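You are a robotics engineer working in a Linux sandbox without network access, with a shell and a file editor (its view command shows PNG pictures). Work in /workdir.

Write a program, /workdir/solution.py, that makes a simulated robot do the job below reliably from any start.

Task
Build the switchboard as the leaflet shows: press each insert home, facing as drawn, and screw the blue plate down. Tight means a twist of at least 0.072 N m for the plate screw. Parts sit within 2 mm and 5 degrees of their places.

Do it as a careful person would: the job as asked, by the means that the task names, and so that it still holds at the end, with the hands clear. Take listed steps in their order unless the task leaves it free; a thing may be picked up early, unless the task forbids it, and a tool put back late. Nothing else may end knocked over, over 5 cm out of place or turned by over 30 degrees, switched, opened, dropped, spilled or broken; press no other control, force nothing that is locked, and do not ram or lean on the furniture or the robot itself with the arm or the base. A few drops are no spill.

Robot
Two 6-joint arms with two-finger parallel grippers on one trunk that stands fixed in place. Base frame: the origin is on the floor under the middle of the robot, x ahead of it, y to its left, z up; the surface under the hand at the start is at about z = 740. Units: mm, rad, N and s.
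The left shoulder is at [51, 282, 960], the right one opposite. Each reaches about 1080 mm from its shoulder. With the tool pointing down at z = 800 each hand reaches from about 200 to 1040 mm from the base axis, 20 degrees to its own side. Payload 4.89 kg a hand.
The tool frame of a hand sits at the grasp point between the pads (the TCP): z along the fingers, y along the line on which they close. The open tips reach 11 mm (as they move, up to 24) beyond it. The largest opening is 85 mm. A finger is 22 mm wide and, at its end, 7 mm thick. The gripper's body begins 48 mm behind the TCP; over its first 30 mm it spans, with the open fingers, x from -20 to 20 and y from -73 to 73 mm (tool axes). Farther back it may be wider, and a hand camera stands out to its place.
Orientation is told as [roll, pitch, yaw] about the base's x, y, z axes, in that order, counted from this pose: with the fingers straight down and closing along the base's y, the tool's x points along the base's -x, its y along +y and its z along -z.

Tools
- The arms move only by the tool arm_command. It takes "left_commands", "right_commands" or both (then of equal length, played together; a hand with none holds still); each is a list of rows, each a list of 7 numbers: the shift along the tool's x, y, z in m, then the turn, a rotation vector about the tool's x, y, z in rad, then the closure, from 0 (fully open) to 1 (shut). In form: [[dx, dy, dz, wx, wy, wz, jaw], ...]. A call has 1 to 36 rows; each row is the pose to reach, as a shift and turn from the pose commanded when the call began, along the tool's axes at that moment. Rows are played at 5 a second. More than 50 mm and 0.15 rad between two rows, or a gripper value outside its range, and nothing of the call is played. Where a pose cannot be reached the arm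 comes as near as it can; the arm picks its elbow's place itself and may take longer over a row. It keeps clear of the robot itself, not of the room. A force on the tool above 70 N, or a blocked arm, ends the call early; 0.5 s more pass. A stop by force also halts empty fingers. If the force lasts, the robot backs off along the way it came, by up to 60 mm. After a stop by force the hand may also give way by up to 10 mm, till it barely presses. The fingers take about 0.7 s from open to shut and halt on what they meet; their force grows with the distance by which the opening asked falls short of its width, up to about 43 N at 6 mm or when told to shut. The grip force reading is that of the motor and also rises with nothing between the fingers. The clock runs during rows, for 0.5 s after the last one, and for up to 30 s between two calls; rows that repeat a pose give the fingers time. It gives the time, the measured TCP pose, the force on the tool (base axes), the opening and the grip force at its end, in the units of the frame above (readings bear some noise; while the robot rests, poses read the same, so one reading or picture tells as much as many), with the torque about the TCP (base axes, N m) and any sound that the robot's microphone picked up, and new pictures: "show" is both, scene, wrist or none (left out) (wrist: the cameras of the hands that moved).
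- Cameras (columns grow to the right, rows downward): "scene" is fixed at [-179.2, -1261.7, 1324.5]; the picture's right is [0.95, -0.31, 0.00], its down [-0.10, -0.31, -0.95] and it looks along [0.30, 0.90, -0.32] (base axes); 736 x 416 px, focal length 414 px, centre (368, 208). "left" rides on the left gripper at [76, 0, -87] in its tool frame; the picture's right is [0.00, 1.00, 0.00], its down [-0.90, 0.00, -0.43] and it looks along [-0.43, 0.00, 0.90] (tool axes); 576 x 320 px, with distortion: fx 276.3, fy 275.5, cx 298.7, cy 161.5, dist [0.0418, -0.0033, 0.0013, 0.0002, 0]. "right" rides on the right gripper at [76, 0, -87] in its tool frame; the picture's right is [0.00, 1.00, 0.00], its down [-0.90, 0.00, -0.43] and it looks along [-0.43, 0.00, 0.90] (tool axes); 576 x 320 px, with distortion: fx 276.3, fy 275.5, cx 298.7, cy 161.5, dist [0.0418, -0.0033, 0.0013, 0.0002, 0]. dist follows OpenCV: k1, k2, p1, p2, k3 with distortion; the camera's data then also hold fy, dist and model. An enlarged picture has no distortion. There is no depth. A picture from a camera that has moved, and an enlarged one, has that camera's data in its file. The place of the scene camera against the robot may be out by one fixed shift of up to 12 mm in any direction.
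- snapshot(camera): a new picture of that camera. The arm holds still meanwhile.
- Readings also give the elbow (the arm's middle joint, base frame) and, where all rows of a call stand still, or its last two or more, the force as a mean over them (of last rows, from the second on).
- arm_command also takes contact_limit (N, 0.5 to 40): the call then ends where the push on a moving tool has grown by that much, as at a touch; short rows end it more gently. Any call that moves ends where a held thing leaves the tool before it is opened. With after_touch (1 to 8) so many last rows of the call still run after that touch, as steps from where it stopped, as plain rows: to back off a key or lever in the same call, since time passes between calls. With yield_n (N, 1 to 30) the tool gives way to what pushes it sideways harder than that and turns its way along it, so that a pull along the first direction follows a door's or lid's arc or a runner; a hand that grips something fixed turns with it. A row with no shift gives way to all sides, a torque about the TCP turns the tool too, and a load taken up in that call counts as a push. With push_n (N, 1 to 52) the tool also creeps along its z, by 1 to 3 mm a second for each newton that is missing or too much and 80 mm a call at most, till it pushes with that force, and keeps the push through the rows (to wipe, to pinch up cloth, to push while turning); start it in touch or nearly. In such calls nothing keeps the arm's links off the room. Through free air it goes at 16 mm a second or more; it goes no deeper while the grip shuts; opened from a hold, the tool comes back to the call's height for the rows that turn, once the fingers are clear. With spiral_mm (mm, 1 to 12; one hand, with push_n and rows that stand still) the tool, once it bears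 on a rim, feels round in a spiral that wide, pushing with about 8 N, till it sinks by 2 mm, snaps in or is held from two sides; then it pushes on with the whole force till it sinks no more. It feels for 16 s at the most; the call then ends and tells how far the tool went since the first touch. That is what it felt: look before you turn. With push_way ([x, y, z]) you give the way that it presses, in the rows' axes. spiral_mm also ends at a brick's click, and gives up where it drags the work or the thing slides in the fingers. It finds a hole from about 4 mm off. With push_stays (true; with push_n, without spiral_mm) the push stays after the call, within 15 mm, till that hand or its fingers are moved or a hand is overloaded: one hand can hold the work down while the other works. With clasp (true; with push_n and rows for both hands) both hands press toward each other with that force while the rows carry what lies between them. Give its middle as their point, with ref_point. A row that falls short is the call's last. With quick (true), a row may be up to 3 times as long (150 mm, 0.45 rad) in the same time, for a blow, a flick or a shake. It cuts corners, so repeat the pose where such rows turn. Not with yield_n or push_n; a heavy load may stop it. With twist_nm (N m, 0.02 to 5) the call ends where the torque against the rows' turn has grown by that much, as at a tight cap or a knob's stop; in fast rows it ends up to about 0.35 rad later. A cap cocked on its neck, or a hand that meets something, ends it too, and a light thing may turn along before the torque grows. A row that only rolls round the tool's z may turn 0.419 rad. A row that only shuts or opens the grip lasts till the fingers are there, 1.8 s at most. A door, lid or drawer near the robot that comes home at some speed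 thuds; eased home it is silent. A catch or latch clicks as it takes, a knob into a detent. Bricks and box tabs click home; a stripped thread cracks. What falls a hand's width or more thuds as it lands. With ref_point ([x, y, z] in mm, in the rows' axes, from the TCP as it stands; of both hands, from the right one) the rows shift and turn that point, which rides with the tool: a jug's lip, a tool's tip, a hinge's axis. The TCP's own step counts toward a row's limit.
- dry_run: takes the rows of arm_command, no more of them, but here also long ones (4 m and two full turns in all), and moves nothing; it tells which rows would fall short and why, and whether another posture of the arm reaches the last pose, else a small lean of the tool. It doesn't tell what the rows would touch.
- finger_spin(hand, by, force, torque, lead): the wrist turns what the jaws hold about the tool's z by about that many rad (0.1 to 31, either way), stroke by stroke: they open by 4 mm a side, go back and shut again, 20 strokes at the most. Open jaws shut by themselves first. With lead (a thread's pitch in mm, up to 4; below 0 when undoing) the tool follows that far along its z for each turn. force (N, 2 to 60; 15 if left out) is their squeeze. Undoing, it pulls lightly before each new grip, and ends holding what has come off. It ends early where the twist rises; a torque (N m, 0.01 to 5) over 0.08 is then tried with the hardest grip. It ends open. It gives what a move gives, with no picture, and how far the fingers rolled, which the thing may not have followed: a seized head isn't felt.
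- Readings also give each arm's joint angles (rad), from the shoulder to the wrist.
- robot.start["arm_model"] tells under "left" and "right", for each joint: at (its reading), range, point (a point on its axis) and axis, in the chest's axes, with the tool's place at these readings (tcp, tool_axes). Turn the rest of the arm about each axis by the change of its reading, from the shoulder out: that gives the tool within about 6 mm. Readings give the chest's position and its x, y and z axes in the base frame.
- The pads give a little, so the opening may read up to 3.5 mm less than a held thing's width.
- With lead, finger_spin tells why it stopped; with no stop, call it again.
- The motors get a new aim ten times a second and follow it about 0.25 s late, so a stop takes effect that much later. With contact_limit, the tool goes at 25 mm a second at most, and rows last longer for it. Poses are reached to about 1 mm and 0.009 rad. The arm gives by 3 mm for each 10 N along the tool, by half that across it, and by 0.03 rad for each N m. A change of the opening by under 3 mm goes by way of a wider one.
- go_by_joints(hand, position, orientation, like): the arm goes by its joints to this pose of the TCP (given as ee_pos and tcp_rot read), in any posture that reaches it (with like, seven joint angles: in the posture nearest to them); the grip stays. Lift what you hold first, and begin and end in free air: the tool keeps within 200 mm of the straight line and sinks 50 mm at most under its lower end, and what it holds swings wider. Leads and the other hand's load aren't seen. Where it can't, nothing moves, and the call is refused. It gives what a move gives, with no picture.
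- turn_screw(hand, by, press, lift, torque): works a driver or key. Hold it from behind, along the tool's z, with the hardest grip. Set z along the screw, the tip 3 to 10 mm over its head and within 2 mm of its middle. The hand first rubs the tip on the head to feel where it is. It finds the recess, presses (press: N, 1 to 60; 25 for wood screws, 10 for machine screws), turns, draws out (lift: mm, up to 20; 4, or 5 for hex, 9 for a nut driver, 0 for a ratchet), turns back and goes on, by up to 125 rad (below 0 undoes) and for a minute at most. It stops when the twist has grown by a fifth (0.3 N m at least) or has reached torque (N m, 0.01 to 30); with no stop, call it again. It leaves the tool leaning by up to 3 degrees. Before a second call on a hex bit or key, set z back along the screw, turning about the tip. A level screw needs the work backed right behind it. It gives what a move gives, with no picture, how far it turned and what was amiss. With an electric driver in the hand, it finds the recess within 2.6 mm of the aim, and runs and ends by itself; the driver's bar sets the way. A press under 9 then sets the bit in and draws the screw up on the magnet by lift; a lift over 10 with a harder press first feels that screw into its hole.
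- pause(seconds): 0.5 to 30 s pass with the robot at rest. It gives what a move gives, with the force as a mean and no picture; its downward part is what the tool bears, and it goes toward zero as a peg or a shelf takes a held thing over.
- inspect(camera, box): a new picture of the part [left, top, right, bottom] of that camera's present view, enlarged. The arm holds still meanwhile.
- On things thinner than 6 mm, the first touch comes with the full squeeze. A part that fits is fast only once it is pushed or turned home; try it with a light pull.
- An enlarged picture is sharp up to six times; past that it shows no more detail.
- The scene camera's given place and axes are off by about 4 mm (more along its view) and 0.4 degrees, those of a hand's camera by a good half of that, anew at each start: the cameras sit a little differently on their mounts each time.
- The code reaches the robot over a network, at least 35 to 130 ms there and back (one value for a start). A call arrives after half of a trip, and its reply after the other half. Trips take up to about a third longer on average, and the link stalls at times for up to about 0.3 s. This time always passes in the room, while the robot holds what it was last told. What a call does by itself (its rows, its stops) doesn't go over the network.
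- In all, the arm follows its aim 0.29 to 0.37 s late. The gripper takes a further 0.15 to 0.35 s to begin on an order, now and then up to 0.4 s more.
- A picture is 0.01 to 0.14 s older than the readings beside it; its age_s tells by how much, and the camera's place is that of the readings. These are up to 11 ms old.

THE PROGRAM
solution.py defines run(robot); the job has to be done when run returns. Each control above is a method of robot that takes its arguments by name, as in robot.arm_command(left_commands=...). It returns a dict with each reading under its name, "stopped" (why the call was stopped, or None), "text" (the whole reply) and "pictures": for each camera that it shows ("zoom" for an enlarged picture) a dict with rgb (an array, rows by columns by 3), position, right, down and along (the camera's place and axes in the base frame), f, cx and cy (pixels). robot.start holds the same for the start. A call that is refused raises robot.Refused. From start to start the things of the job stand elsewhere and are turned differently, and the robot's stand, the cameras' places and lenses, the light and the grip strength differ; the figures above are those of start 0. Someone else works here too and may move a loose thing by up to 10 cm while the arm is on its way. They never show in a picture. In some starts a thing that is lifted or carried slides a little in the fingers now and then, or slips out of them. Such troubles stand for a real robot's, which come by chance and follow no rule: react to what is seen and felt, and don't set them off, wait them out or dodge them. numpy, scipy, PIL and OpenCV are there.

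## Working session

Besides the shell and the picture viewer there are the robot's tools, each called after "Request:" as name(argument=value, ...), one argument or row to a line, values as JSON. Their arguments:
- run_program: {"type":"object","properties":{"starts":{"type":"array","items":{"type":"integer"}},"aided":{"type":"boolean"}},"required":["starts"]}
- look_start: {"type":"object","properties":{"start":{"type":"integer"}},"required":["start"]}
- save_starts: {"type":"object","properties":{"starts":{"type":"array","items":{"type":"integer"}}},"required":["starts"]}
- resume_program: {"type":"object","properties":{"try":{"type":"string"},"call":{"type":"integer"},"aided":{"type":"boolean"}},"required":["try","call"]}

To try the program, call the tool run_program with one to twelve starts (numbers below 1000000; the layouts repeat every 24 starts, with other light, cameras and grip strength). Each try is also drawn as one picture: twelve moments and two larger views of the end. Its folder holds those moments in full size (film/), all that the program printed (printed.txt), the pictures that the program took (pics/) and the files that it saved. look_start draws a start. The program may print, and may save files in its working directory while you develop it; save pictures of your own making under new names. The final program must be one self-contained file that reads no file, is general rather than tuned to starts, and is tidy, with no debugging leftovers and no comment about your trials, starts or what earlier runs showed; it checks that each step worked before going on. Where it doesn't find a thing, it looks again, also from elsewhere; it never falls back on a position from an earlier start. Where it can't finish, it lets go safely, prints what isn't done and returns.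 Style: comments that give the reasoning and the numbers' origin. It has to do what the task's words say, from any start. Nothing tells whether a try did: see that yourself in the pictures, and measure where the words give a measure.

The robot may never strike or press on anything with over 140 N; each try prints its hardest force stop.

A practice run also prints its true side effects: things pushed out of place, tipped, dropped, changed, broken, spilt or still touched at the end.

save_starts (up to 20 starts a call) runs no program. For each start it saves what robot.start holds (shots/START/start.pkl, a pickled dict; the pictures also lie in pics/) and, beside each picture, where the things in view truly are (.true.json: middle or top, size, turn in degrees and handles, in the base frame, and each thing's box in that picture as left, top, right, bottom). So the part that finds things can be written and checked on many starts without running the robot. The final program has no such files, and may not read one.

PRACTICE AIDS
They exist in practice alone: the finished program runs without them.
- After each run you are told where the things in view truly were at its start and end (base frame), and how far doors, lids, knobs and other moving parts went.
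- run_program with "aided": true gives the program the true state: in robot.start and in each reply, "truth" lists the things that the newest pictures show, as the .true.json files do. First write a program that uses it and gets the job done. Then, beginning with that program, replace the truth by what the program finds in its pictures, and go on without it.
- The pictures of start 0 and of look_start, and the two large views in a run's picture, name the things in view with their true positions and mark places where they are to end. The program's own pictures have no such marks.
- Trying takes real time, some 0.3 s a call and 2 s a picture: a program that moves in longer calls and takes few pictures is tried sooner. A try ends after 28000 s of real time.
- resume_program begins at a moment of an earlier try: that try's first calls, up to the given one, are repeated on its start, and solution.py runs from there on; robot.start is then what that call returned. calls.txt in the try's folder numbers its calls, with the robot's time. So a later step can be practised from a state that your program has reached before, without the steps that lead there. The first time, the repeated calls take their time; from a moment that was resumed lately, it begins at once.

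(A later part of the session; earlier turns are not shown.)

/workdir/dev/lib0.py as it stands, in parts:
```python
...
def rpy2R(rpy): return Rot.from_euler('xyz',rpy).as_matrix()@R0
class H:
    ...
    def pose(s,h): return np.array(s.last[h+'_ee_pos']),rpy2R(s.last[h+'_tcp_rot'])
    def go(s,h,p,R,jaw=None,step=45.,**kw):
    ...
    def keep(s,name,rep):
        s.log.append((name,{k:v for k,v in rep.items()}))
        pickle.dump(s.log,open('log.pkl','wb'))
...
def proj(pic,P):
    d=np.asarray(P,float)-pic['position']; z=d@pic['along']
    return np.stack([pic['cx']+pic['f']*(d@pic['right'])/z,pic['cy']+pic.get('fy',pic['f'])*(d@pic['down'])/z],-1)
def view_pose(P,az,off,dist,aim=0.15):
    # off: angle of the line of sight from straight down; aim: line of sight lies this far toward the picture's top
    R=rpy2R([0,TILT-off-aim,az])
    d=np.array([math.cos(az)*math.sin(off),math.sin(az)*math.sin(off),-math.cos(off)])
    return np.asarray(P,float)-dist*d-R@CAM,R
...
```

```bash
cd /workdir; cat > dev/mont.py <<'EOF'
import numpy as np, cv2
def mont(ims,cols,path,labels=None,scale=1):
    ims=[i if i.ndim==3 else np.dstack([i]*3) for i in ims]
    if scale!=1: ims=[cv2.resize(np.ascontiguousarray(i),None,fx=scale,fy=scale,interpolation=cv2.INTER_AREA if scale<1 else cv2.INTER_CUBIC) for i in ims]
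    h=max(i.shape[0] for i in ims); w=max(i.shape[1] for i in ims)
    W=np.zeros((h*((len(ims)+cols-1)//cols),w*cols,3),np.uint8)
    for k,im in enumerate(ims):
        W[k//cols*h:k//cols*h+im.shape[0],k%cols*w:k%cols*w+im.shape[1]]=np.clip(im,0,255)
        if labels: cv2.putText(W,str(labels[k]),(k%cols*w+3,k//cols*h+14),0,0.45,(255,0,255),1)
    cv2.imwrite(path,W[...,::-1])
EOF
python3 -c "
import pickle,sys; sys.path.insert(0,'dev')
from mont import *
L=pickle.load(open('runs/005_start1/log.pkl','rb'))
g=lambda r:list(r['pictures'].values())[0]['rgb'][::-1,::-1]
z=[g(r) for n,r in L if n=='leafz']
mont([z[(2-k%3)*4+3-k//3] for k in range(12)],3,'v/a.png')
mont([g(r) for n,r in L if n in('base','basez','plate')],3,'v/b.png')
mont([g(r) for n,r in L if n in('screw','driver')]+[g(L[0][1])],3,'v/c.png')
mont([g(r)[:,110:-110] for n,r in L[-24:]],6,'v/d.png',[n for n,r in L[-24:]],0.85)
"
```

```text
(no output)
```

View /workdir/v/a.png

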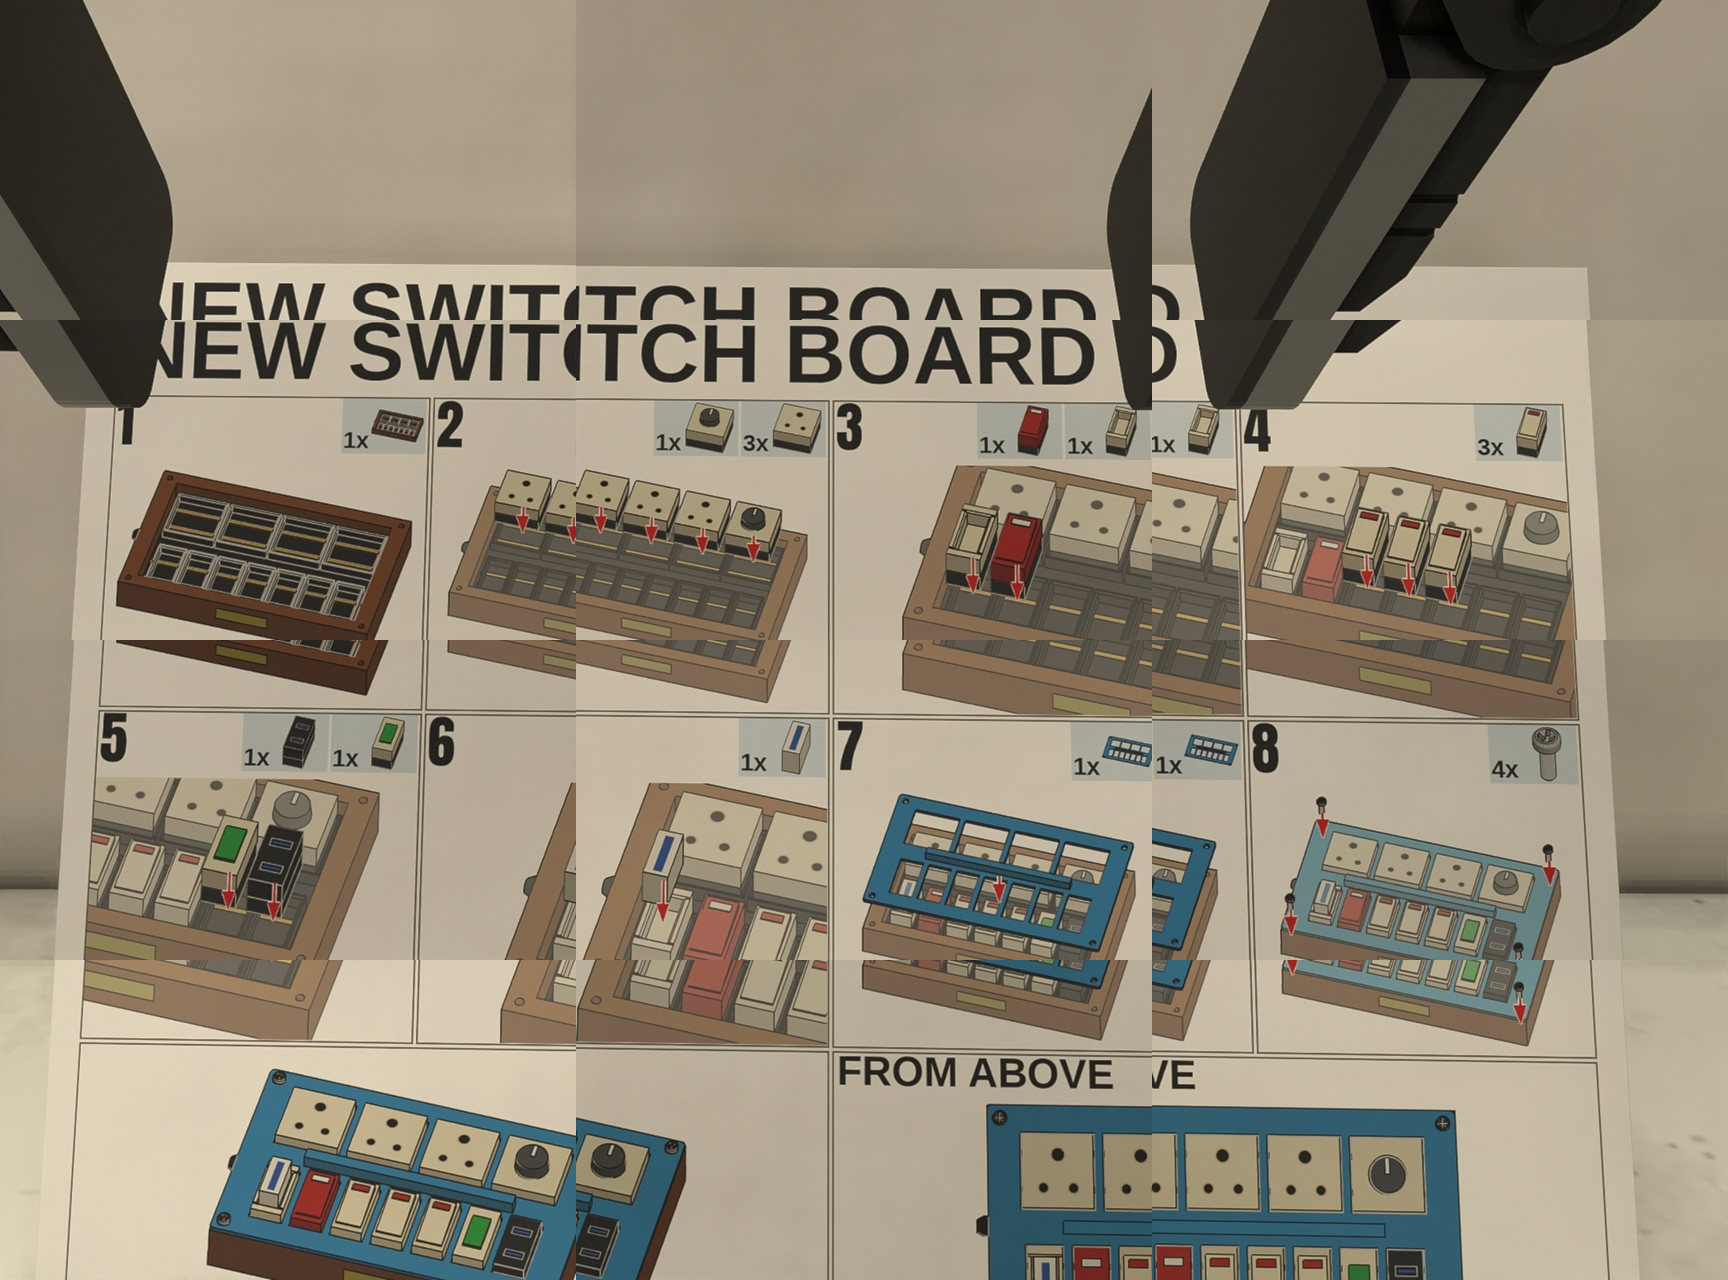

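View /workdir/v/b.png

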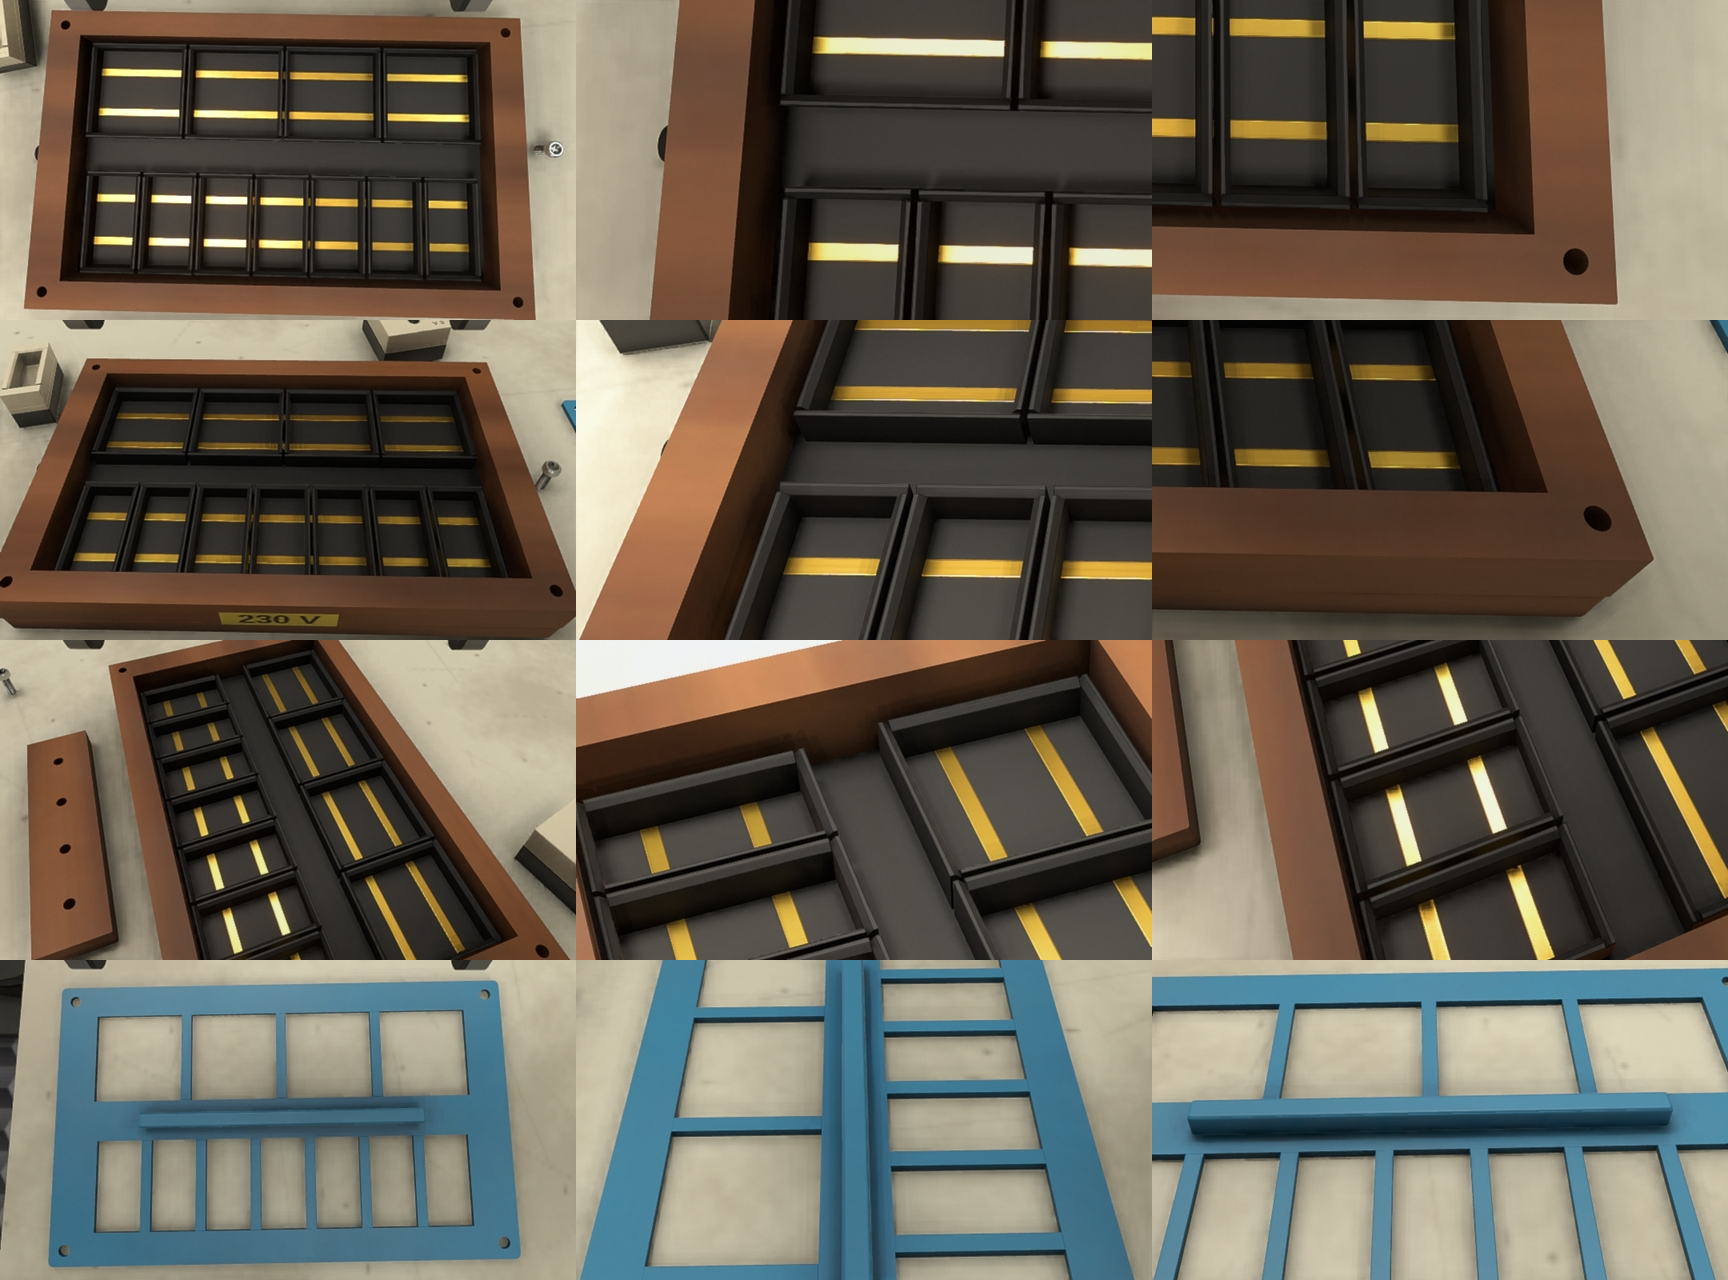

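View /workdir/v/c.png

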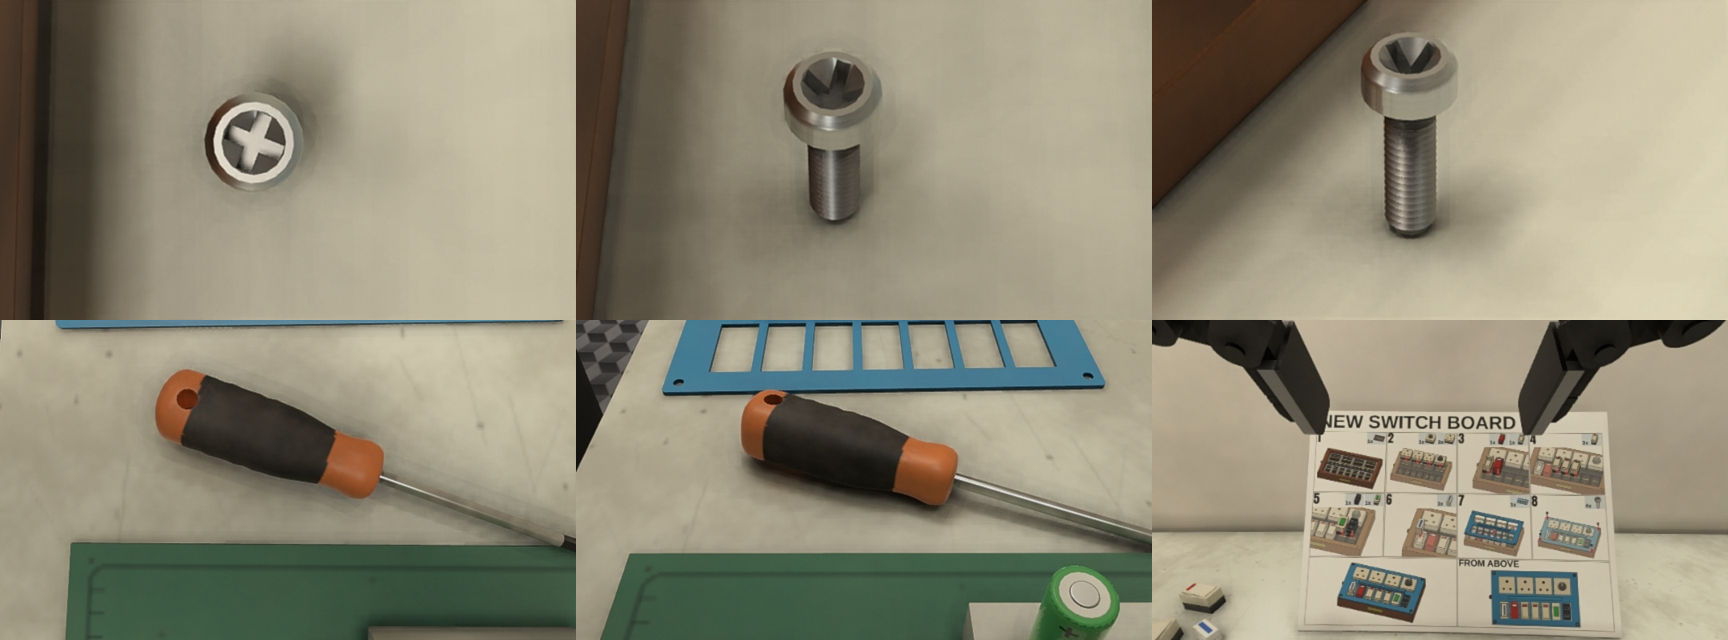

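View /workdir/v/d.png

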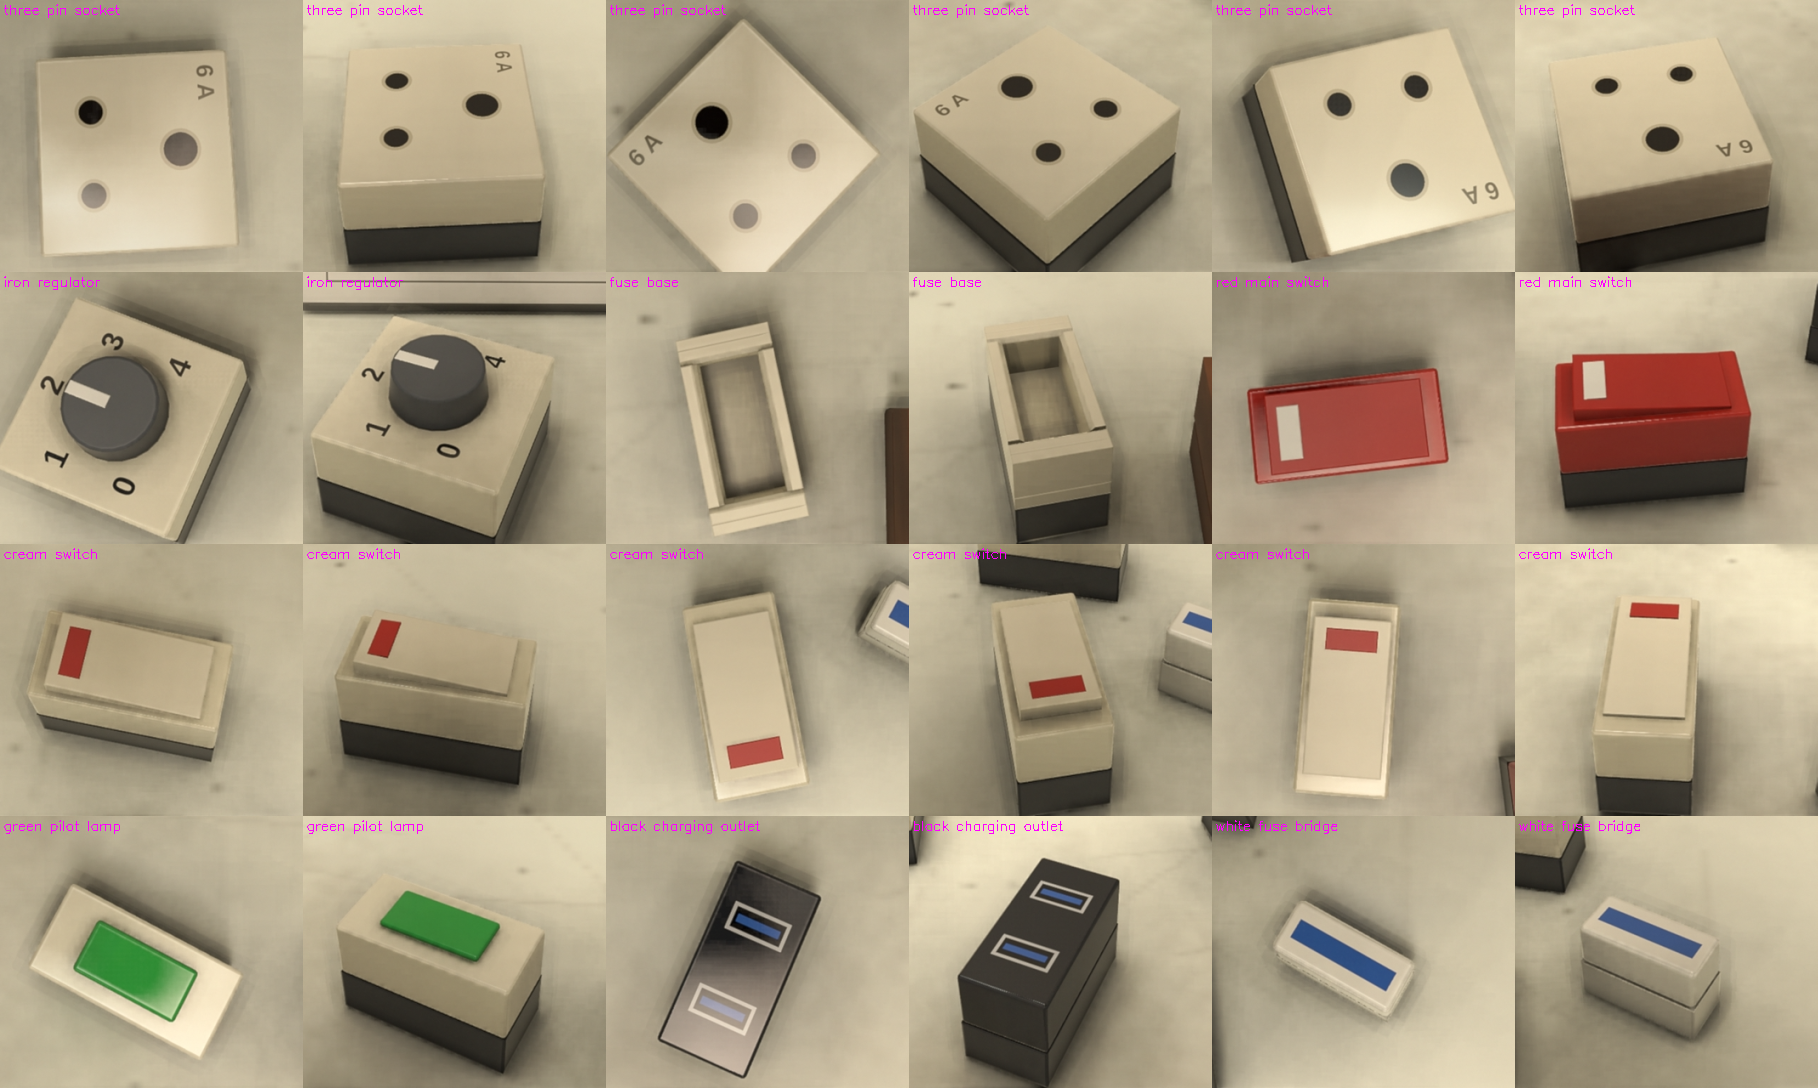

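```bash
cd /workdir; python3 -c "
import importlib
for m in ['torch','sklearn','matplotlib','numba','skimage','mujoco','jax']:
    try: importlib.import_module(m); print(m,'yes')
    except Exception as e: print(m,'no')
import cv2,scipy,numpy; print(cv2.__version__,scipy.__version__,numpy.__version__)
"; cat > dev/m1.py <<'EOF'
import pickle,sys; sys.path.insert(0,'dev')
from mont import *; from lib0 import *
L=pickle.load(open('runs/005_start1/log.pkl','rb'))
def rect(pic,c,yaw,z,hx,hy,s,grid=10):
    xs=np.arange(-hx,hx,1/s); ys=np.arange(hy,-hy,-1/s); X,Y=np.meshgrid(xs,ys); cs,sn=np.cos(yaw),np.sin(yaw)
    P=np.dstack([c[0]+cs*X-sn*Y,c[1]+sn*X+cs*Y,X*0+z]); uv=proj(pic,P).astype(np.float32)
    im=cv2.remap(pic['rgb'],uv[...,0],uv[...,1],cv2.INTER_CUBIC)
    im=(255*(im/255.)**0.6).astype(np.uint8)
    for x in range(-int(hx)//grid*grid,int(hx),grid):
        for y in range(-int(hy)//grid*grid,int(hy),grid):
            cv2.circle(im,(int((x+hx)*s),int((hy-y)*s)),2 if x and y else 3,(0,255,0),-1)
    return im
if __name__=='__main__':
    B=[r for n,r in L if n=='base']; Pl=[r for n,r in L if n=='plate']
    mont([rect(B[0]['pictures']['zoom'],(592,-133),np.radians(-91),774,130,80,3.3),rect(B[0]['pictures']['zoom'],(592,-133),np.radians(-91),760,130,80,3.3),rect(B[1]['pictures']['zoom'],(592,-133),np.radians(-91),760,130,80,3.3),rect(Pl[0]['pictures']['zoom'],(543,-389),np.radians(1),743,130,80,3.3)],2,'v/a.png')
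    for n,r in L[13:19]:
        p,R=r['at']; z=r['pictures']['zoom']
        print(n,np.round(R.T@(z['position']-p),2),np.round(R.T@z['along'],4),np.round(R.T@z['right'],4), [k for k in r if k!='pictures'])
EOF
python3 dev/m1.py
```

```text
torch no
sklearn no
matplotlib no
numba no
skimage no
mujoco yes
jax no
4.12.0 1.16.1 2.3.5
base [ 75.59  -0.11 -87.41] [-4.313e-01  2.000e-04  9.022e-01] [-6.e-04  1.e+00 -4.e-04] ['stopped', 'text', '1.75 times; it has an f, cx and cy of its own', 'truth', 'at', 'P']
basez [ 7.559e+01 -1.000e-02 -8.740e+01] [-4.313e-01  1.000e-04  9.022e-01] [-7.e-04  1.e+00 -3.e-04] ['stopped', 'text', '4.21 times; it has an f, cx and cy of its own', 'truth', 'at', 'P']
basez [ 7.559e+01 -1.000e-02 -8.740e+01] [-0.4313 -0.      0.9022] [-7.e-04  1.e+00 -4.e-04] ['stopped', 'text', '4.16 times; it has an f, cx and cy of its own', 'truth', 'at', 'P']
base [ 75.6   -0.15 -87.02] [-4.306e-01  1.000e-04  9.027e-01] [-1.e-03  1.e+00 -7.e-04] ['stopped', 'text', '1.76 times; it has an f, cx and cy of its own', 'truth', 'at', 'P']
basez [ 75.57  -0.15 -86.8 ] [-4.305e-01  1.000e-04  9.026e-01] [-1.e-03  1.e+00 -7.e-04] ['stopped', 'text', '4.26 times; it has an f, cx and cy of its own', 'truth', 'at', 'P']
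basez [ 75.6   -0.15 -86.7 ] [-4.305e-01  1.000e-04  9.026e-01] [-1.e-03  1.e+00 -6.e-04] ['stopped', 'text', '3.69 times; it has an f, cx and cy of its own', 'truth', 'at', 'P']
```

View /workdir/v/a.png

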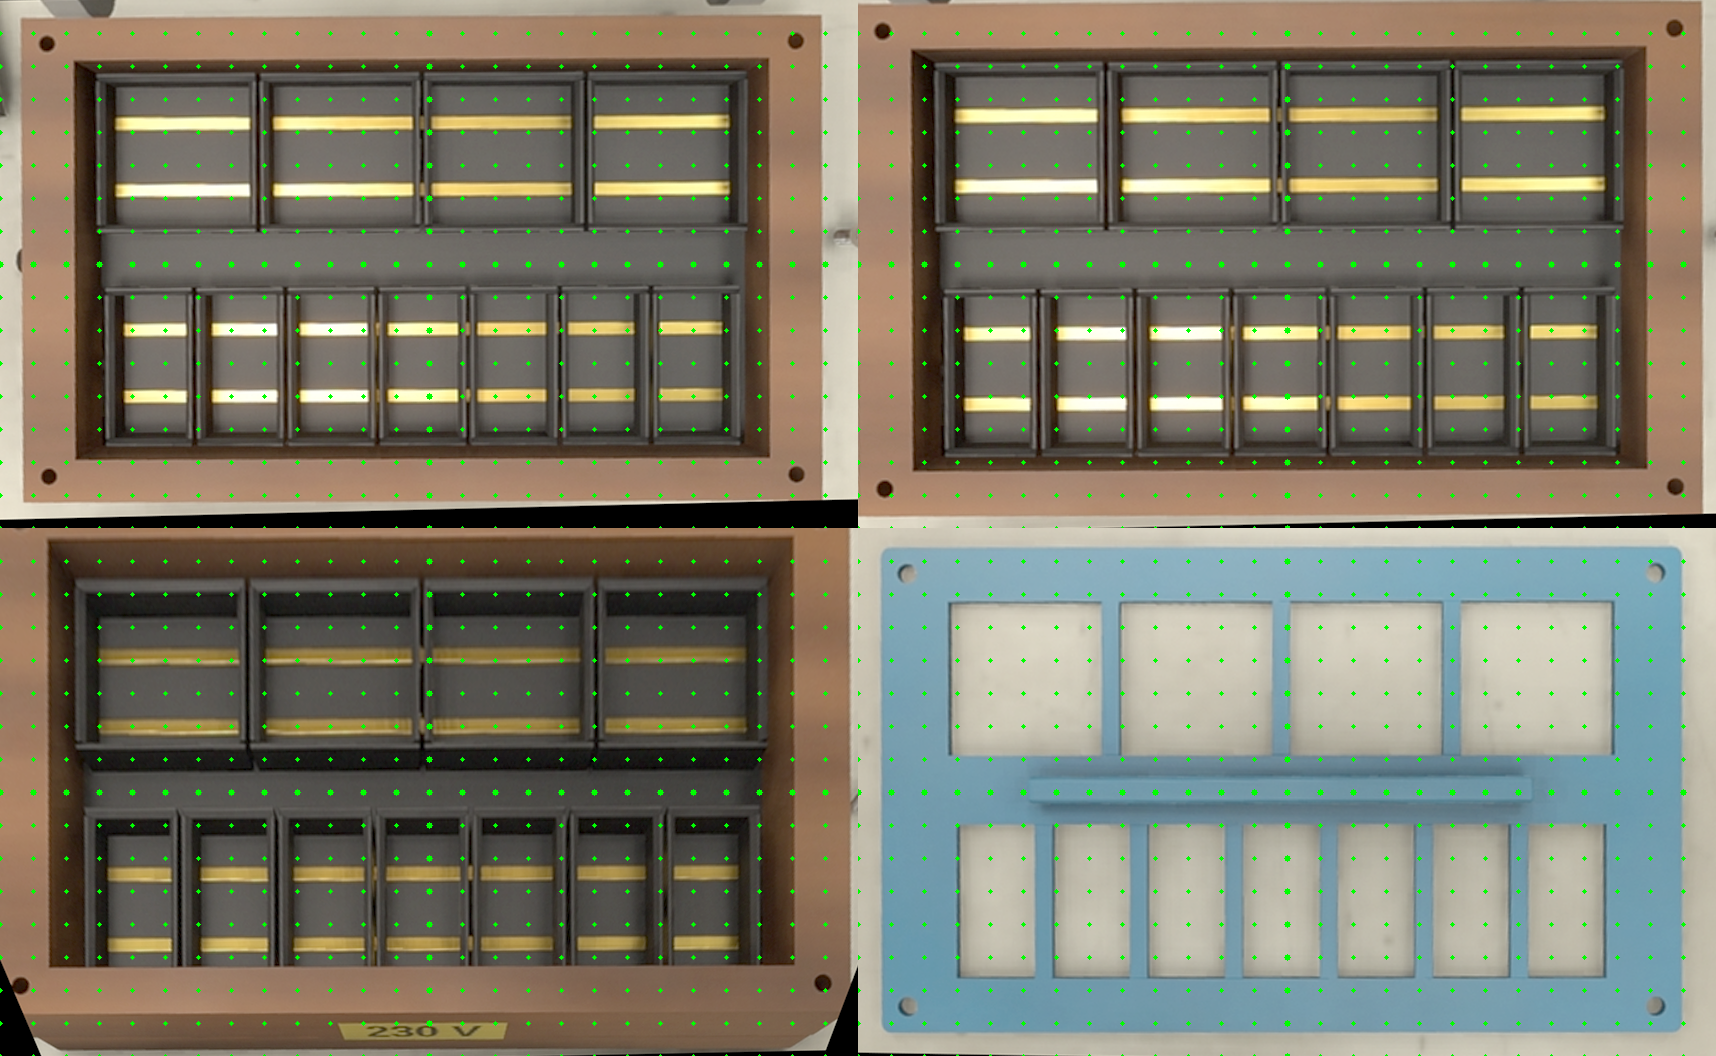

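```bash
cd /workdir; cat > dev/m2.py <<'EOF'
import pickle,sys,json; sys.path.insert(0,'dev')
from lib0 import *
for s in range(24):
    d=pickle.load(open(f'shots/{s}/start.pkl','rb'))
    ax={h:np.array(d['arm_model'][h]['point'][0][:2]) for h in ('left','right')}
    T=[]
    for c in ('scene','left','right'):
        for t in json.load(open(f'shots/{s}/pics/000_{c}.true.json'))['things']:
            t.pop('box',0)
            if t not in T: T.append(t)
    b=T[0]; a=np.radians(b['yaw']); M=np.array([[np.cos(a),-np.sin(a)],[np.sin(a),np.cos(a)]])
    def dd(p): return [int(np.linalg.norm(np.array(p[:2])-ax[h])) for h in ('left','right')]
    holes=[min(dd(b['centre'][:2]+M@[x,y])) for x in(-114,114) for y in (-66,66)]
    bays=[min(dd(b['centre'][:2]+M@[x,y])) for x,y in [(-78,34),(-26,34),(26,34),(78,34)]+[(29*k,-34) for k in range(-3,4)]]
    far=[(t['name'][:9],min(dd(t['centre']))) for t in T[1:] if min(dd(t['centre']))>905]
    p=d['pictures']['right']; R=rpy2R(d['right_tcp_rot'])
    print(s,b['centre'][:2],b['yaw'],'c',dd(b['centre']),'holes',holes,'bay',max(bays),'plate',dd(T[1]['centre'])[1],far, set(t['foot_top_z'][0] for t in T), [(t['name'],t['tilt']) for t in T if t['tilt']])
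    if s<5: print('    ',ax,np.round(R.T@(p['position']-d['right_ee_pos']),1),np.round(R.T@p['along'],4),p['f'],p['cx'],p['cy'],p['dist'])
EOF
python3 dev/m2.py
```

```text
0 [752.0, -128.0] -86.0 c [882, 751] holes [736, 854, 657, 787] bay 810 plate 705 [('fuse base', 963)] {740.0} []
     {'left': array([ 60., 420.]), 'right': array([  60., -420.])} [ 76.2   0.2 -87.8] [-0.4317 -0.0013  0.902 ] 276.3 298.7 161.5 [ 0.0418 -0.0033  0.0013  0.0002  0.    ]
1 [592.0, -133.0] -91.0 c [767, 604] holes [617, 720, 495, 620] bay 674 plate 483 [] {740.0} []
     {'left': array([ 60., 420.]), 'right': array([  60., -420.])} [ 75.4  -0.2 -87.6] [-0.431   0.      0.9023] 276.3 298.7 161.5 [ 0.0418 -0.0033  0.0013  0.0002  0.    ]
2 [789.0, -3.0] 88.0 c [842, 839] holes [846, 726, 857, 734] bay 868 plate 729 [('iron regu', 937), ('cream swi', 1019), ('white fus', 948), ('plate scr', 962)] {740.0} []
     {'left': array([ 60., 420.]), 'right': array([  60., -420.])} [ 75.2  -0.3 -87.8] [-4.296e-01 -8.000e-04  9.030e-01] 276.3 298.7 161.5 [ 0.0418 -0.0033  0.0013  0.0002  0.    ]
3 [842.0, -77.0] -92.0 c [926, 853] holes [814, 935, 748, 873] bay 920 plate 740 [('three pin', 930), ('iron regu', 960), ('white fus', 974)] {740.0} []
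     {'left': array([ 60., 420.]), 'right': array([  60., -420.])} [ 75.1   0.1 -87.8] [-4.298e-01 -3.000e-04  9.030e-01] 276.3 298.7 161.5 [ 0.0418 -0.0033  0.0013  0.0002  0.    ]
4 [582.0, -95.0] -93.0 c [733, 614] holes [609, 718, 498, 617] bay 688 plate 539 [] {740.0} []
     {'left': array([ 60., 420.]), 'right': array([  60., -420.])} [ 76.    0.  -87.6] [-0.4312 -0.001   0.9022] 276.3 298.7 161.5 [ 0.0418 -0.0033  0.0013  0.0002  0.    ]
5 [805.0, -52.0] -98.0 c [881, 830] holes [778, 904, 714, 831] bay 884 plate 749 [('three pin', 1004), ('plate scr', 968)] {740.0} []
6 [784.0, -143.0] -97.0 c [917, 775] holes [781, 889, 667, 791] bay 843 plate 666 [('three pin', 942), ('iron regu', 1068), ('fuse base', 992)] {740.0} []
7 [820.0, -154.0] 88.0 c [952, 805] holes [835, 707, 911, 795] bay 871 plate 724 [('three pin', 998), ('cream swi', 967), ('plate scr', 930)] {740.0} []
8 [685.0, -190.0] -91.0 c [873, 665] holes [658, 773, 569, 698] bay 728 plate 585 [('cream swi', 913), ('cream swi', 922)] {740.0} []
9 [758.0, -5.0] -100.0 c [817, 812] holes [718, 847, 689, 798] bay 840 plate 731 [('three pin', 1021), ('iron regu', 925), ('cream swi', 926), ('plate scr', 963)] {740.0} []
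10 [727.0, -125.0] -97.0 c [861, 729] holes [742, 846, 617, 739] bay 800 plate 713 [] {740.0} []
11 [822.0, -34.0] -92.0 c [886, 854] holes [777, 899, 744, 867] bay 896 plate 760 [('black cha', 973)] {740.0} []
12 [798.0, -90.0] -87.0 c [897, 808] holes [776, 889, 710, 839] bay 870 plate 693 [('three pin', 961), ('iron regu', 1016), ('fuse base', 988), ('red main ', 911), ('cream swi', 906), ('plate scr', 907)] {740.0} []
13 [713.0, -236.0] -92.0 c [925, 678] holes [662, 781, 587, 718] bay 737 plate 639 [('cream swi', 983)] {740.0} []
14 [874.0, -199.0] -60.0 c [1022, 843] holes [756, 887, 818, 941] bay 898 plate 773 [('iron regu', 998), ('green pil', 1000)] {740.0} []
15 [743.0, -17.0] -89.0 c [810, 793] holes [695, 813, 682, 805] bay 825 plate 650 [] {740.0} []
16 [829.0, -56.0] -97.0 c [904, 850] holes [800, 925, 736, 855] bay 906 plate 742 [('cream swi', 966), ('cream swi', 996)] {740.0} []
17 [807.0, -100.0] -85.0 c [910, 812] holes [787, 897, 719, 849] bay 871 plate 791 [('three pin', 956), ('cream swi', 995), ('black cha', 992)] {740.0} []
18 [795.0, -76.0] -88.0 c [886, 811] holes [768, 882, 710, 837] bay 872 plate 655 [('three pin', 981), ('three pin', 960), ('cream swi', 1027), ('cream swi', 949)] {740.0} []
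19 [570.0, 30.0] -98.0 c [642, 680] holes [532, 656, 551, 648] bay 683 plate 483 [] {740.0} []
20 [905.0, -203.0] -162.0 c [1049, 872] holes [984, 992, 756, 766] bay 957 plate 847 [('three pin', 1046), ('three pin', 963), ('three pin', 911), ('iron regu', 999), ('white fus', 1061), ('plate scr', 914)] {740.0} []
21 [708.0, -53.0] -88.0 c [802, 744] holes [681, 794, 637, 762] bay 786 plate 692 [('iron regu', 914), ('black cha', 907), ('white fus', 1005)] {740.0} []
22 [840.0, -107.0] -85.0 c [941, 840] holes [819, 929, 749, 879] bay 897 plate 681 [('iron regu', 928), ('fuse base', 979)] {740.0} []
23 [761.0, -198.0] -97.0 c [934, 735] holes [734, 846, 632, 759] bay 800 plate 683 [('cream swi', 914), ('cream swi', 934), ('black cha', 908), ('white fus', 923)] {740.0} []
```

```bash
cd /workdir; cat dev/lib0.py > solution.py; cat >> solution.py <<'EOF'
def run(robot):
    h=H(robot)
    T=robot.start['truth']
    b=np.array(T[0]['centre'])
    def err(hand,p,R):
        q,Q=h.pose(hand); return np.round(q-p,1),np.round(Rot.from_matrix(Q@R.T).as_rotvec(),4)
    def hold(hand,n,jaw=None):
        if jaw is not None: h.jaw[hand]=jaw
        h.last=robot.arm_command(**{hand+'_commands':[[0,0,0,0,0,0,h.jaw[hand]]]*n}); return h.last
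    p=np.array([730,-400,800.]);R=rpy2R([0,0,0])
    h.go('right',p,R); print('settle',h.last['t'],err('right',p,R))
    for i in range(5):
        h.last=robot.pause(seconds=0.5); print('settle',h.last['t'],err('right',p,R))
    for j in (0,0.1,0.2,0.3,0.35,0.4,0.5,0.6,0.7,0.8,0.85,0.9,0.95,1.0):
        hold('right',5,j); w=h.last['right_gripper_width'];f=h.last['right_finger_force']
        if j in (0,0.2,0.35,0.5,0.7,0.85,1.0):
            h.go('right',[730,-400,768],R);hold('right',3)
            r=h.go('right',[730,-400,745],R,step=1,contact_limit=2)
            z=r['right_ee_pos'][2];F=r['right_ft_force']
            if j==0: print(r['text'])
            r=hold('right',4)
            print('jaw',j,w,f,'touch',z,F,'after',r['right_ee_pos'],r['right_ft_force'])
            h.go('right',[730,-400,775],R)
        else: print('jaw',j,w,f)
    h.go('right',[730,-400,900],R,0)
    h.go('left',[500,450,1000],R,0)
    for hand,azs in (('right',(0,1.57,2.9,1.57,0,-1.57,-2.2,0)),('left',(0,1.57,0,-1.57,-2.9))):
        for k,az in enumerate(azs):
            for off,dist in ((0.15,260),(0.55,240)) if k%2==0 else ((0.35,330),):
                p,R=view_pose(b+[0,0,17],az,off,dist)
                h.go(hand,p,R); e1=err(hand,p,R); r=hold(hand,6); print(hand,az,e1,err(hand,p,R),r[hand+'_joint angles'])
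                r=robot.inspect(camera=hand,box=[70,0,506,242]); r['at']=h.pose(hand); r['hand']=hand; h.keep('cal',r)
        h.go(hand,[500,450 if hand=='left' else -450,1000],rpy2R([0,0,-1.0]),0)
    pickle.dump(robot.start,open('start.pkl','wb'))
EOF
```

```text
(no output)
```

Request:
run_program(
  starts=[1],
  aided=true,
)

```text
start 1: the program ran to its end; ended at 182 s after 119 calls; force stops 0; side effects: none; picture: runs/006_start1/film.png
truly, at the start (base frame, mm): wooden switchboard base middle [592.0, -133.0, 757.0], turned -91.0 degrees; blue face plate middle [543.0, -389.0, 746.0], turned 1.0 degrees; three pin socket middle [682.0, 158.0, 755.0], turned -177.0 degrees; three pin socket middle [609.0, 305.0, 755.0], turned -45.0 degrees; three pin socket middle [722.0, -217.0, 755.0], turned 103.0 degrees; iron regulator middle [799.0, 10.0, 759.0], turned -22.0 degrees; fuse base middle [664.0, 26.0, 755.0], turned -78.0 degrees; red main switch middle [550.0, 158.0, 757.0], turned 6.0 degrees; cream switch middle [909.0, 206.0, 757.0], turned -12.0 degrees; cream switch middle [841.0, 208.0, 757.0], turned 100.0 degrees; cream switch middle [575.0, 221.0, 757.0], turned -94.0 degrees; green pilot lamp middle [695.0, 230.0, 756.0], turned 152.0 degrees; black charging outlet middle [605.0, 93.0, 755.0], turned -114.0 degrees; white fuse bridge middle [855.0, 160.0, 752.0], turned 150.0 degrees; plate screw middle [598.0, -277.0, 750.0], turned -112.0 degrees; plate screw middle [512.0, 82.0, 750.0], turned -143.0 degrees
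truly, at the end (base frame, mm): wooden switchboard base middle [592.0, -133.0, 757.0], turned -91.0 degrees; blue face plate middle [543.0, -389.0, 746.0], turned 1.0 degrees; three pin socket middle [682.0, 158.0, 755.0], turned -177.0 degrees; three pin socket middle [609.0, 305.0, 755.0], turned -45.0 degrees; three pin socket middle [722.0, -217.0, 755.0], turned 103.0 degrees; iron regulator middle [799.0, 10.0, 759.0], turned -22.0 degrees; fuse base middle [664.0, 26.0, 755.0], turned -78.0 degrees; red main switch middle [550.0, 158.0, 757.0], turned 6.0 degrees; cream switch middle [909.0, 206.0, 757.0], turned -12.0 degrees; cream switch middle [841.0, 208.0, 757.0], turned 100.0 degrees; cream switch middle [575.0, 221.0, 757.0], turned -94.0 degrees; green pilot lamp middle [695.0, 230.0, 756.0], turned 152.0 degrees; black charging outlet middle [605.0, 93.0, 755.0], turned -114.0 degrees; white fuse bridge middle [855.0, 160.0, 752.0], turned 150.0 degrees; plate screw middle [598.0, -277.0, 750.0], turned -112.0 degrees; plate screw middle [450.0, 28.0, 750.0], turned -64.0 degrees
.0016])) (array([-0.7, -1. , -0.5]), array([-0.0089, -0.0004, -0.0007])) [0.25, 0.449, 0.0, 1.531, 1.836, 1.545, 0.248]
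right 0 (array([-0.7,  1. , -1. ]), array([0.0019, 0.0016, 0.0005])) (array([-0.6,  1. , -0.6]), array([0.    , 0.0016, 0.    ])) [0.321, 0.257, 0.0, 1.997, 2.494, 1.649, 0.311]
right -1.57 (array([ 1.3, -1.2,  0.3]), array([0.0056, 0.002 , 0.0009])) (array([ 1.2, -1. ,  0.6]), array([0.0056, 0.002 , 0.0029])) [0.34, 0.333, 0.0, 1.539, 1.854, 1.616, 1.908]
right -2.2 (array([-0.1,  0.2,  1.2]), array([-0.0003,  0.0002, -0.003 ])) (array([-0.1,  0.2,  1.2]), array([-0.0003,  0.0002, -0.001 ])) [0.204, 0.248, 0.0, 1.883, 2.238, 1.475, 2.41]
right -2.2 (array([-0.3,  0.7, -1.1]), array([-0.0032, -0.0037, -0.0017])) (array([-0.2,  0.5, -1.1]), array([-0.0004, -0.0033, -0.0022])) [0.358, 0.536, 0.0, 1.447, 1.773, 1.712, 2.574]
right 0 (array([ 0.3, -0.2,  0.2]), array([ 0.002 , -0.0014,  0.0031])) (array([ 0.4, -0.2,  0.2]), array([ 0.002 , -0.0014,  0.0021])) [0.293, 0.194, 0.0, 1.74, 1.988, 1.585, 0.29]
left 0 (array([-0.1,  0.2,  0. ]), array([-0.002 , -0.0004,  0.0003])) (array([-0.4, -0.5, -0.6]), array([-0.002 , -0.0004,  0.0003])) [0.586, 0.824, 0.0, 0.911, 1.614, 1.489, 0.583]
left 0 (array([0.8, 1.3, 1.2]), array([ 0.0029, -0.0004,  0.0008])) (array([0.6, 1.1, 0.8]), array([ 0.0048, -0.0004, -0.0007])) [0.707, 0.62, 0.0, 1.419, 2.231, 1.738, 0.689]
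left 1.57 (array([-0.4,  0.4,  1.1]), array([ 0.0014,  0.003 , -0.0008])) (array([-0.4,  0.4,  1. ]), array([ 0.0014,  0.003 , -0.0018])) [0.675, 0.778, 0.0, 0.833, 1.571, 1.613, 2.244]
left 0 (array([ 0.5, -0.6, -0.7]), array([ 0.    , -0.0034,  0.004 ])) (array([ 0.5, -0.7, -0.6]), array([ 0.    , -0.0034,  0.005 ])) [0.586, 0.824, 0.0, 0.909, 1.616, 1.492, 0.588]
left 0 (array([0.2, 0.8, 0.8]), array([-0.0019,  0.0036, -0.0055])) (array([0.1, 0.9, 0.4]), array([ 0.    ,  0.0036, -0.005 ])) [0.705, 0.618, 0.0, 1.421, 2.232, 1.731, 0.684]
left -1.57 (array([-0.3, -0.6, -0.8]), array([-0.0044, -0.004 ,  0.0032])) (array([-0.3, -0.7, -0.9]), array([-0.0044, -0.005 ,  0.0053])) [0.579, 0.59, 0.0, 1.171, 1.798, 1.524, -0.986]
left -2.9 (array([-0.4,  1.1,  0.2]), array([ 0.0028,  0.0052, -0.0034])) (array([-0.4,  1.2,  0.3]), array([ 0.0026,  0.0062, -0.0024])) [0.689, 0.654, 0.0, 1.258, 1.995, 1.684, -2.217]
left -2.9 (array([ 0.4, -0.7,  0.8]), array([-0.0055, -0.0061, -0.0043])) (array([ 0.8, -0.4,  0.7]), array([-0.0057, -0.0051, -0.0042])) [0.543, 0.855, 0.0, 0.901, 1.581, 1.391, -2.379]
```

```bash
cd /workdir; grep -v "^left_\|^chest\|^right_[ejf]" runs/006_start1/printed.txt | head -34 | cut -c1-220; python3 -c "
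import pickle,sys; sys.path.insert(0,'dev')
from mont import *
L=pickle.load(open('runs/006_start1/log.pkl','rb'))
mont([r['pictures']['zoom']['rgb'] for n,r in L],5,'v/a.png',scale=0.5)
"
```

```text
settle 2.5 (array([-0.3, -0.3,  0.3]), array([ 0.002,  0.003, -0.   ]))
settle 3.6 (array([-0.4, -0.3,  0.3]), array([0., 0., 0.]))
settle 4.6 (array([-0.4, -0.3,  0.3]), array([0., 0., 0.]))
settle 5.7 (array([-0.4, -0.3,  0.3]), array([0., 0., 0.]))
settle 6.7 (array([-0.4, -0.3,  0.3]), array([0., 0., 0.]))
settle 7.8 (array([-0.4, -0.3,  0.3]), array([0., 0., 0.]))
t: 16.0
right_tcp_rot: [0.0, 0.0, 0.0]
right_gripper_width: 85.1
right joints allow a turn about the tool's z of: [3.142, -2.793]
stopped in row 19 (right hand): the force on the tool changed by as much as was asked; the commanded pose now lies on the row's line, as far along as the tool got
jaw 0 85.1 0.1 touch 750.8 [-0.7, 0.1, 2.1] after [730.6, -400.3, 750.8] [-0.9, -1.2, 0.6]
jaw 0.1 77.2 0.0
jaw 0.2 68.2 0.1 touch 756.7 [0.2, 0.8, 0.3] after [730.2, -399.9, 756.8] [-0.6, -0.3, 0.4]
jaw 0.3 59.2 0.1
jaw 0.35 55.1 0.2 touch 759.8 [-0.3, -0.1, -0.2] after [729.9, -400.0, 759.8] [0.6, 0.1, -0.8]
jaw 0.4 51.0 0.1
jaw 0.5 41.9 0.0 touch 762.2 [-0.5, 0.1, 0.0] after [730.0, -399.9, 762.2] [-0.8, -1.6, -0.2]
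jaw 0.6 34.0 0.0
jaw 0.7 25.0 0.1 touch 764.0 [0.1, -0.2, 0.7] after [729.9, -399.9, 764.1] [-0.2, 0.4, 0.3]
jaw 0.8 17.1 0.0
jaw 0.85 12.9 0.0 touch 764.2 [0.2, 0.0, 1.0] after [730.6, -399.9, 764.2] [-0.2, 0.2, -0.9]
jaw 0.9 8.2 0.1
jaw 0.95 4.2 0.1
jaw 1.0 0.0 17.5 touch 763.9 [-0.9, 0.2, 0.4] after [730.5, -400.1, 763.9] [0.5, 0.2, 0.3]
right 0 (array([-0.1, -0.7, -1.1]), array([-0.002 , -0.0044,  0.0003])) (array([-0.1, -0.8, -1.1]), array([-0.    , -0.0054, -0.002 ])) [0.246, 0.445, 0.0, 1.539, 1.848, 1.536, 0.244]
right 0 (array([1.1, 0.5, 0.9]), array([ 0.0019,  0.0036, -0.0015])) (array([0.8, 0.5, 1.1]), array([ 0.    ,  0.0016, -0.002 ])) [0.319, 0.257, 0.0, 1.993, 2.489, 1.649, 0.311]
right 1.57 (array([-1.3,  0.2,  0.1]), array([ 0.0014, -0.004 ,  0.0048])) (array([-1.1,  0.3, -0.1]), array([ 0.0014, -0.004 ,  0.0028])) [0.195, 0.232, 0.0, 1.682, 1.929, 1.517, -1.377]
right 2.9 (array([0.4, 0.5, 0.1]), array([-0.0023,  0.003 ,  0.0016])) (array([0.5, 0.4, 0.1]), array([-0.0023,  0.003 ,  0.0016])) [0.326, 0.276, 0.0, 1.852, 2.246, 1.651, -2.581]
right 2.9 (array([-0.2, -0.6,  0.8]), array([ 0.0034, -0.0025, -0.004 ])) (array([-0.1, -0.5,  0.6]), array([ 0.0031, -0.0035, -0.004 ])) [0.202, 0.503, 0.0, 1.492, 1.768, 1.459, -2.705]
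right 1.57 (array([ 1. ,  0.1, -0.5]), array([0.0034, 0.003 , 0.0022])) (array([ 1. ,  0.2, -0.8]), array([0.0034, 0.004 , 0.0042])) [0.194, 0.239, 0.0, 1.672, 1.92, 1.515, -1.381]
right 0 (array([-0.6, -1. , -0.7]), array([-0.0099, -0.0004, -0.0016])) (array([-0.7, -1. , -0.5]), array([-0.0089, -0.0004, -0.0007])) [0.25, 0.449, 0.0, 1.531, 1.836, 1.545, 0.248]
right 0 (array([-0.7,  1. , -1. ]), array([0.0019, 0.0016, 0.0005])) (array([-0.6,  1. , -0.6]), array([0.    , 0.0016, 0.    ])) [0.321, 0.257, 0.0, 1.997, 2.494, 1.649, 0.311]
right -1.57 (array([ 1.3, -1.2,  0.3]), array([0.0056, 0.002 , 0.0009])) (array([ 1.2, -1. ,  0.6]), array([0.0056, 0.002 , 0.0029])) [0.34, 0.333, 0.0, 1.539, 1.854, 1.616, 1.908]
```

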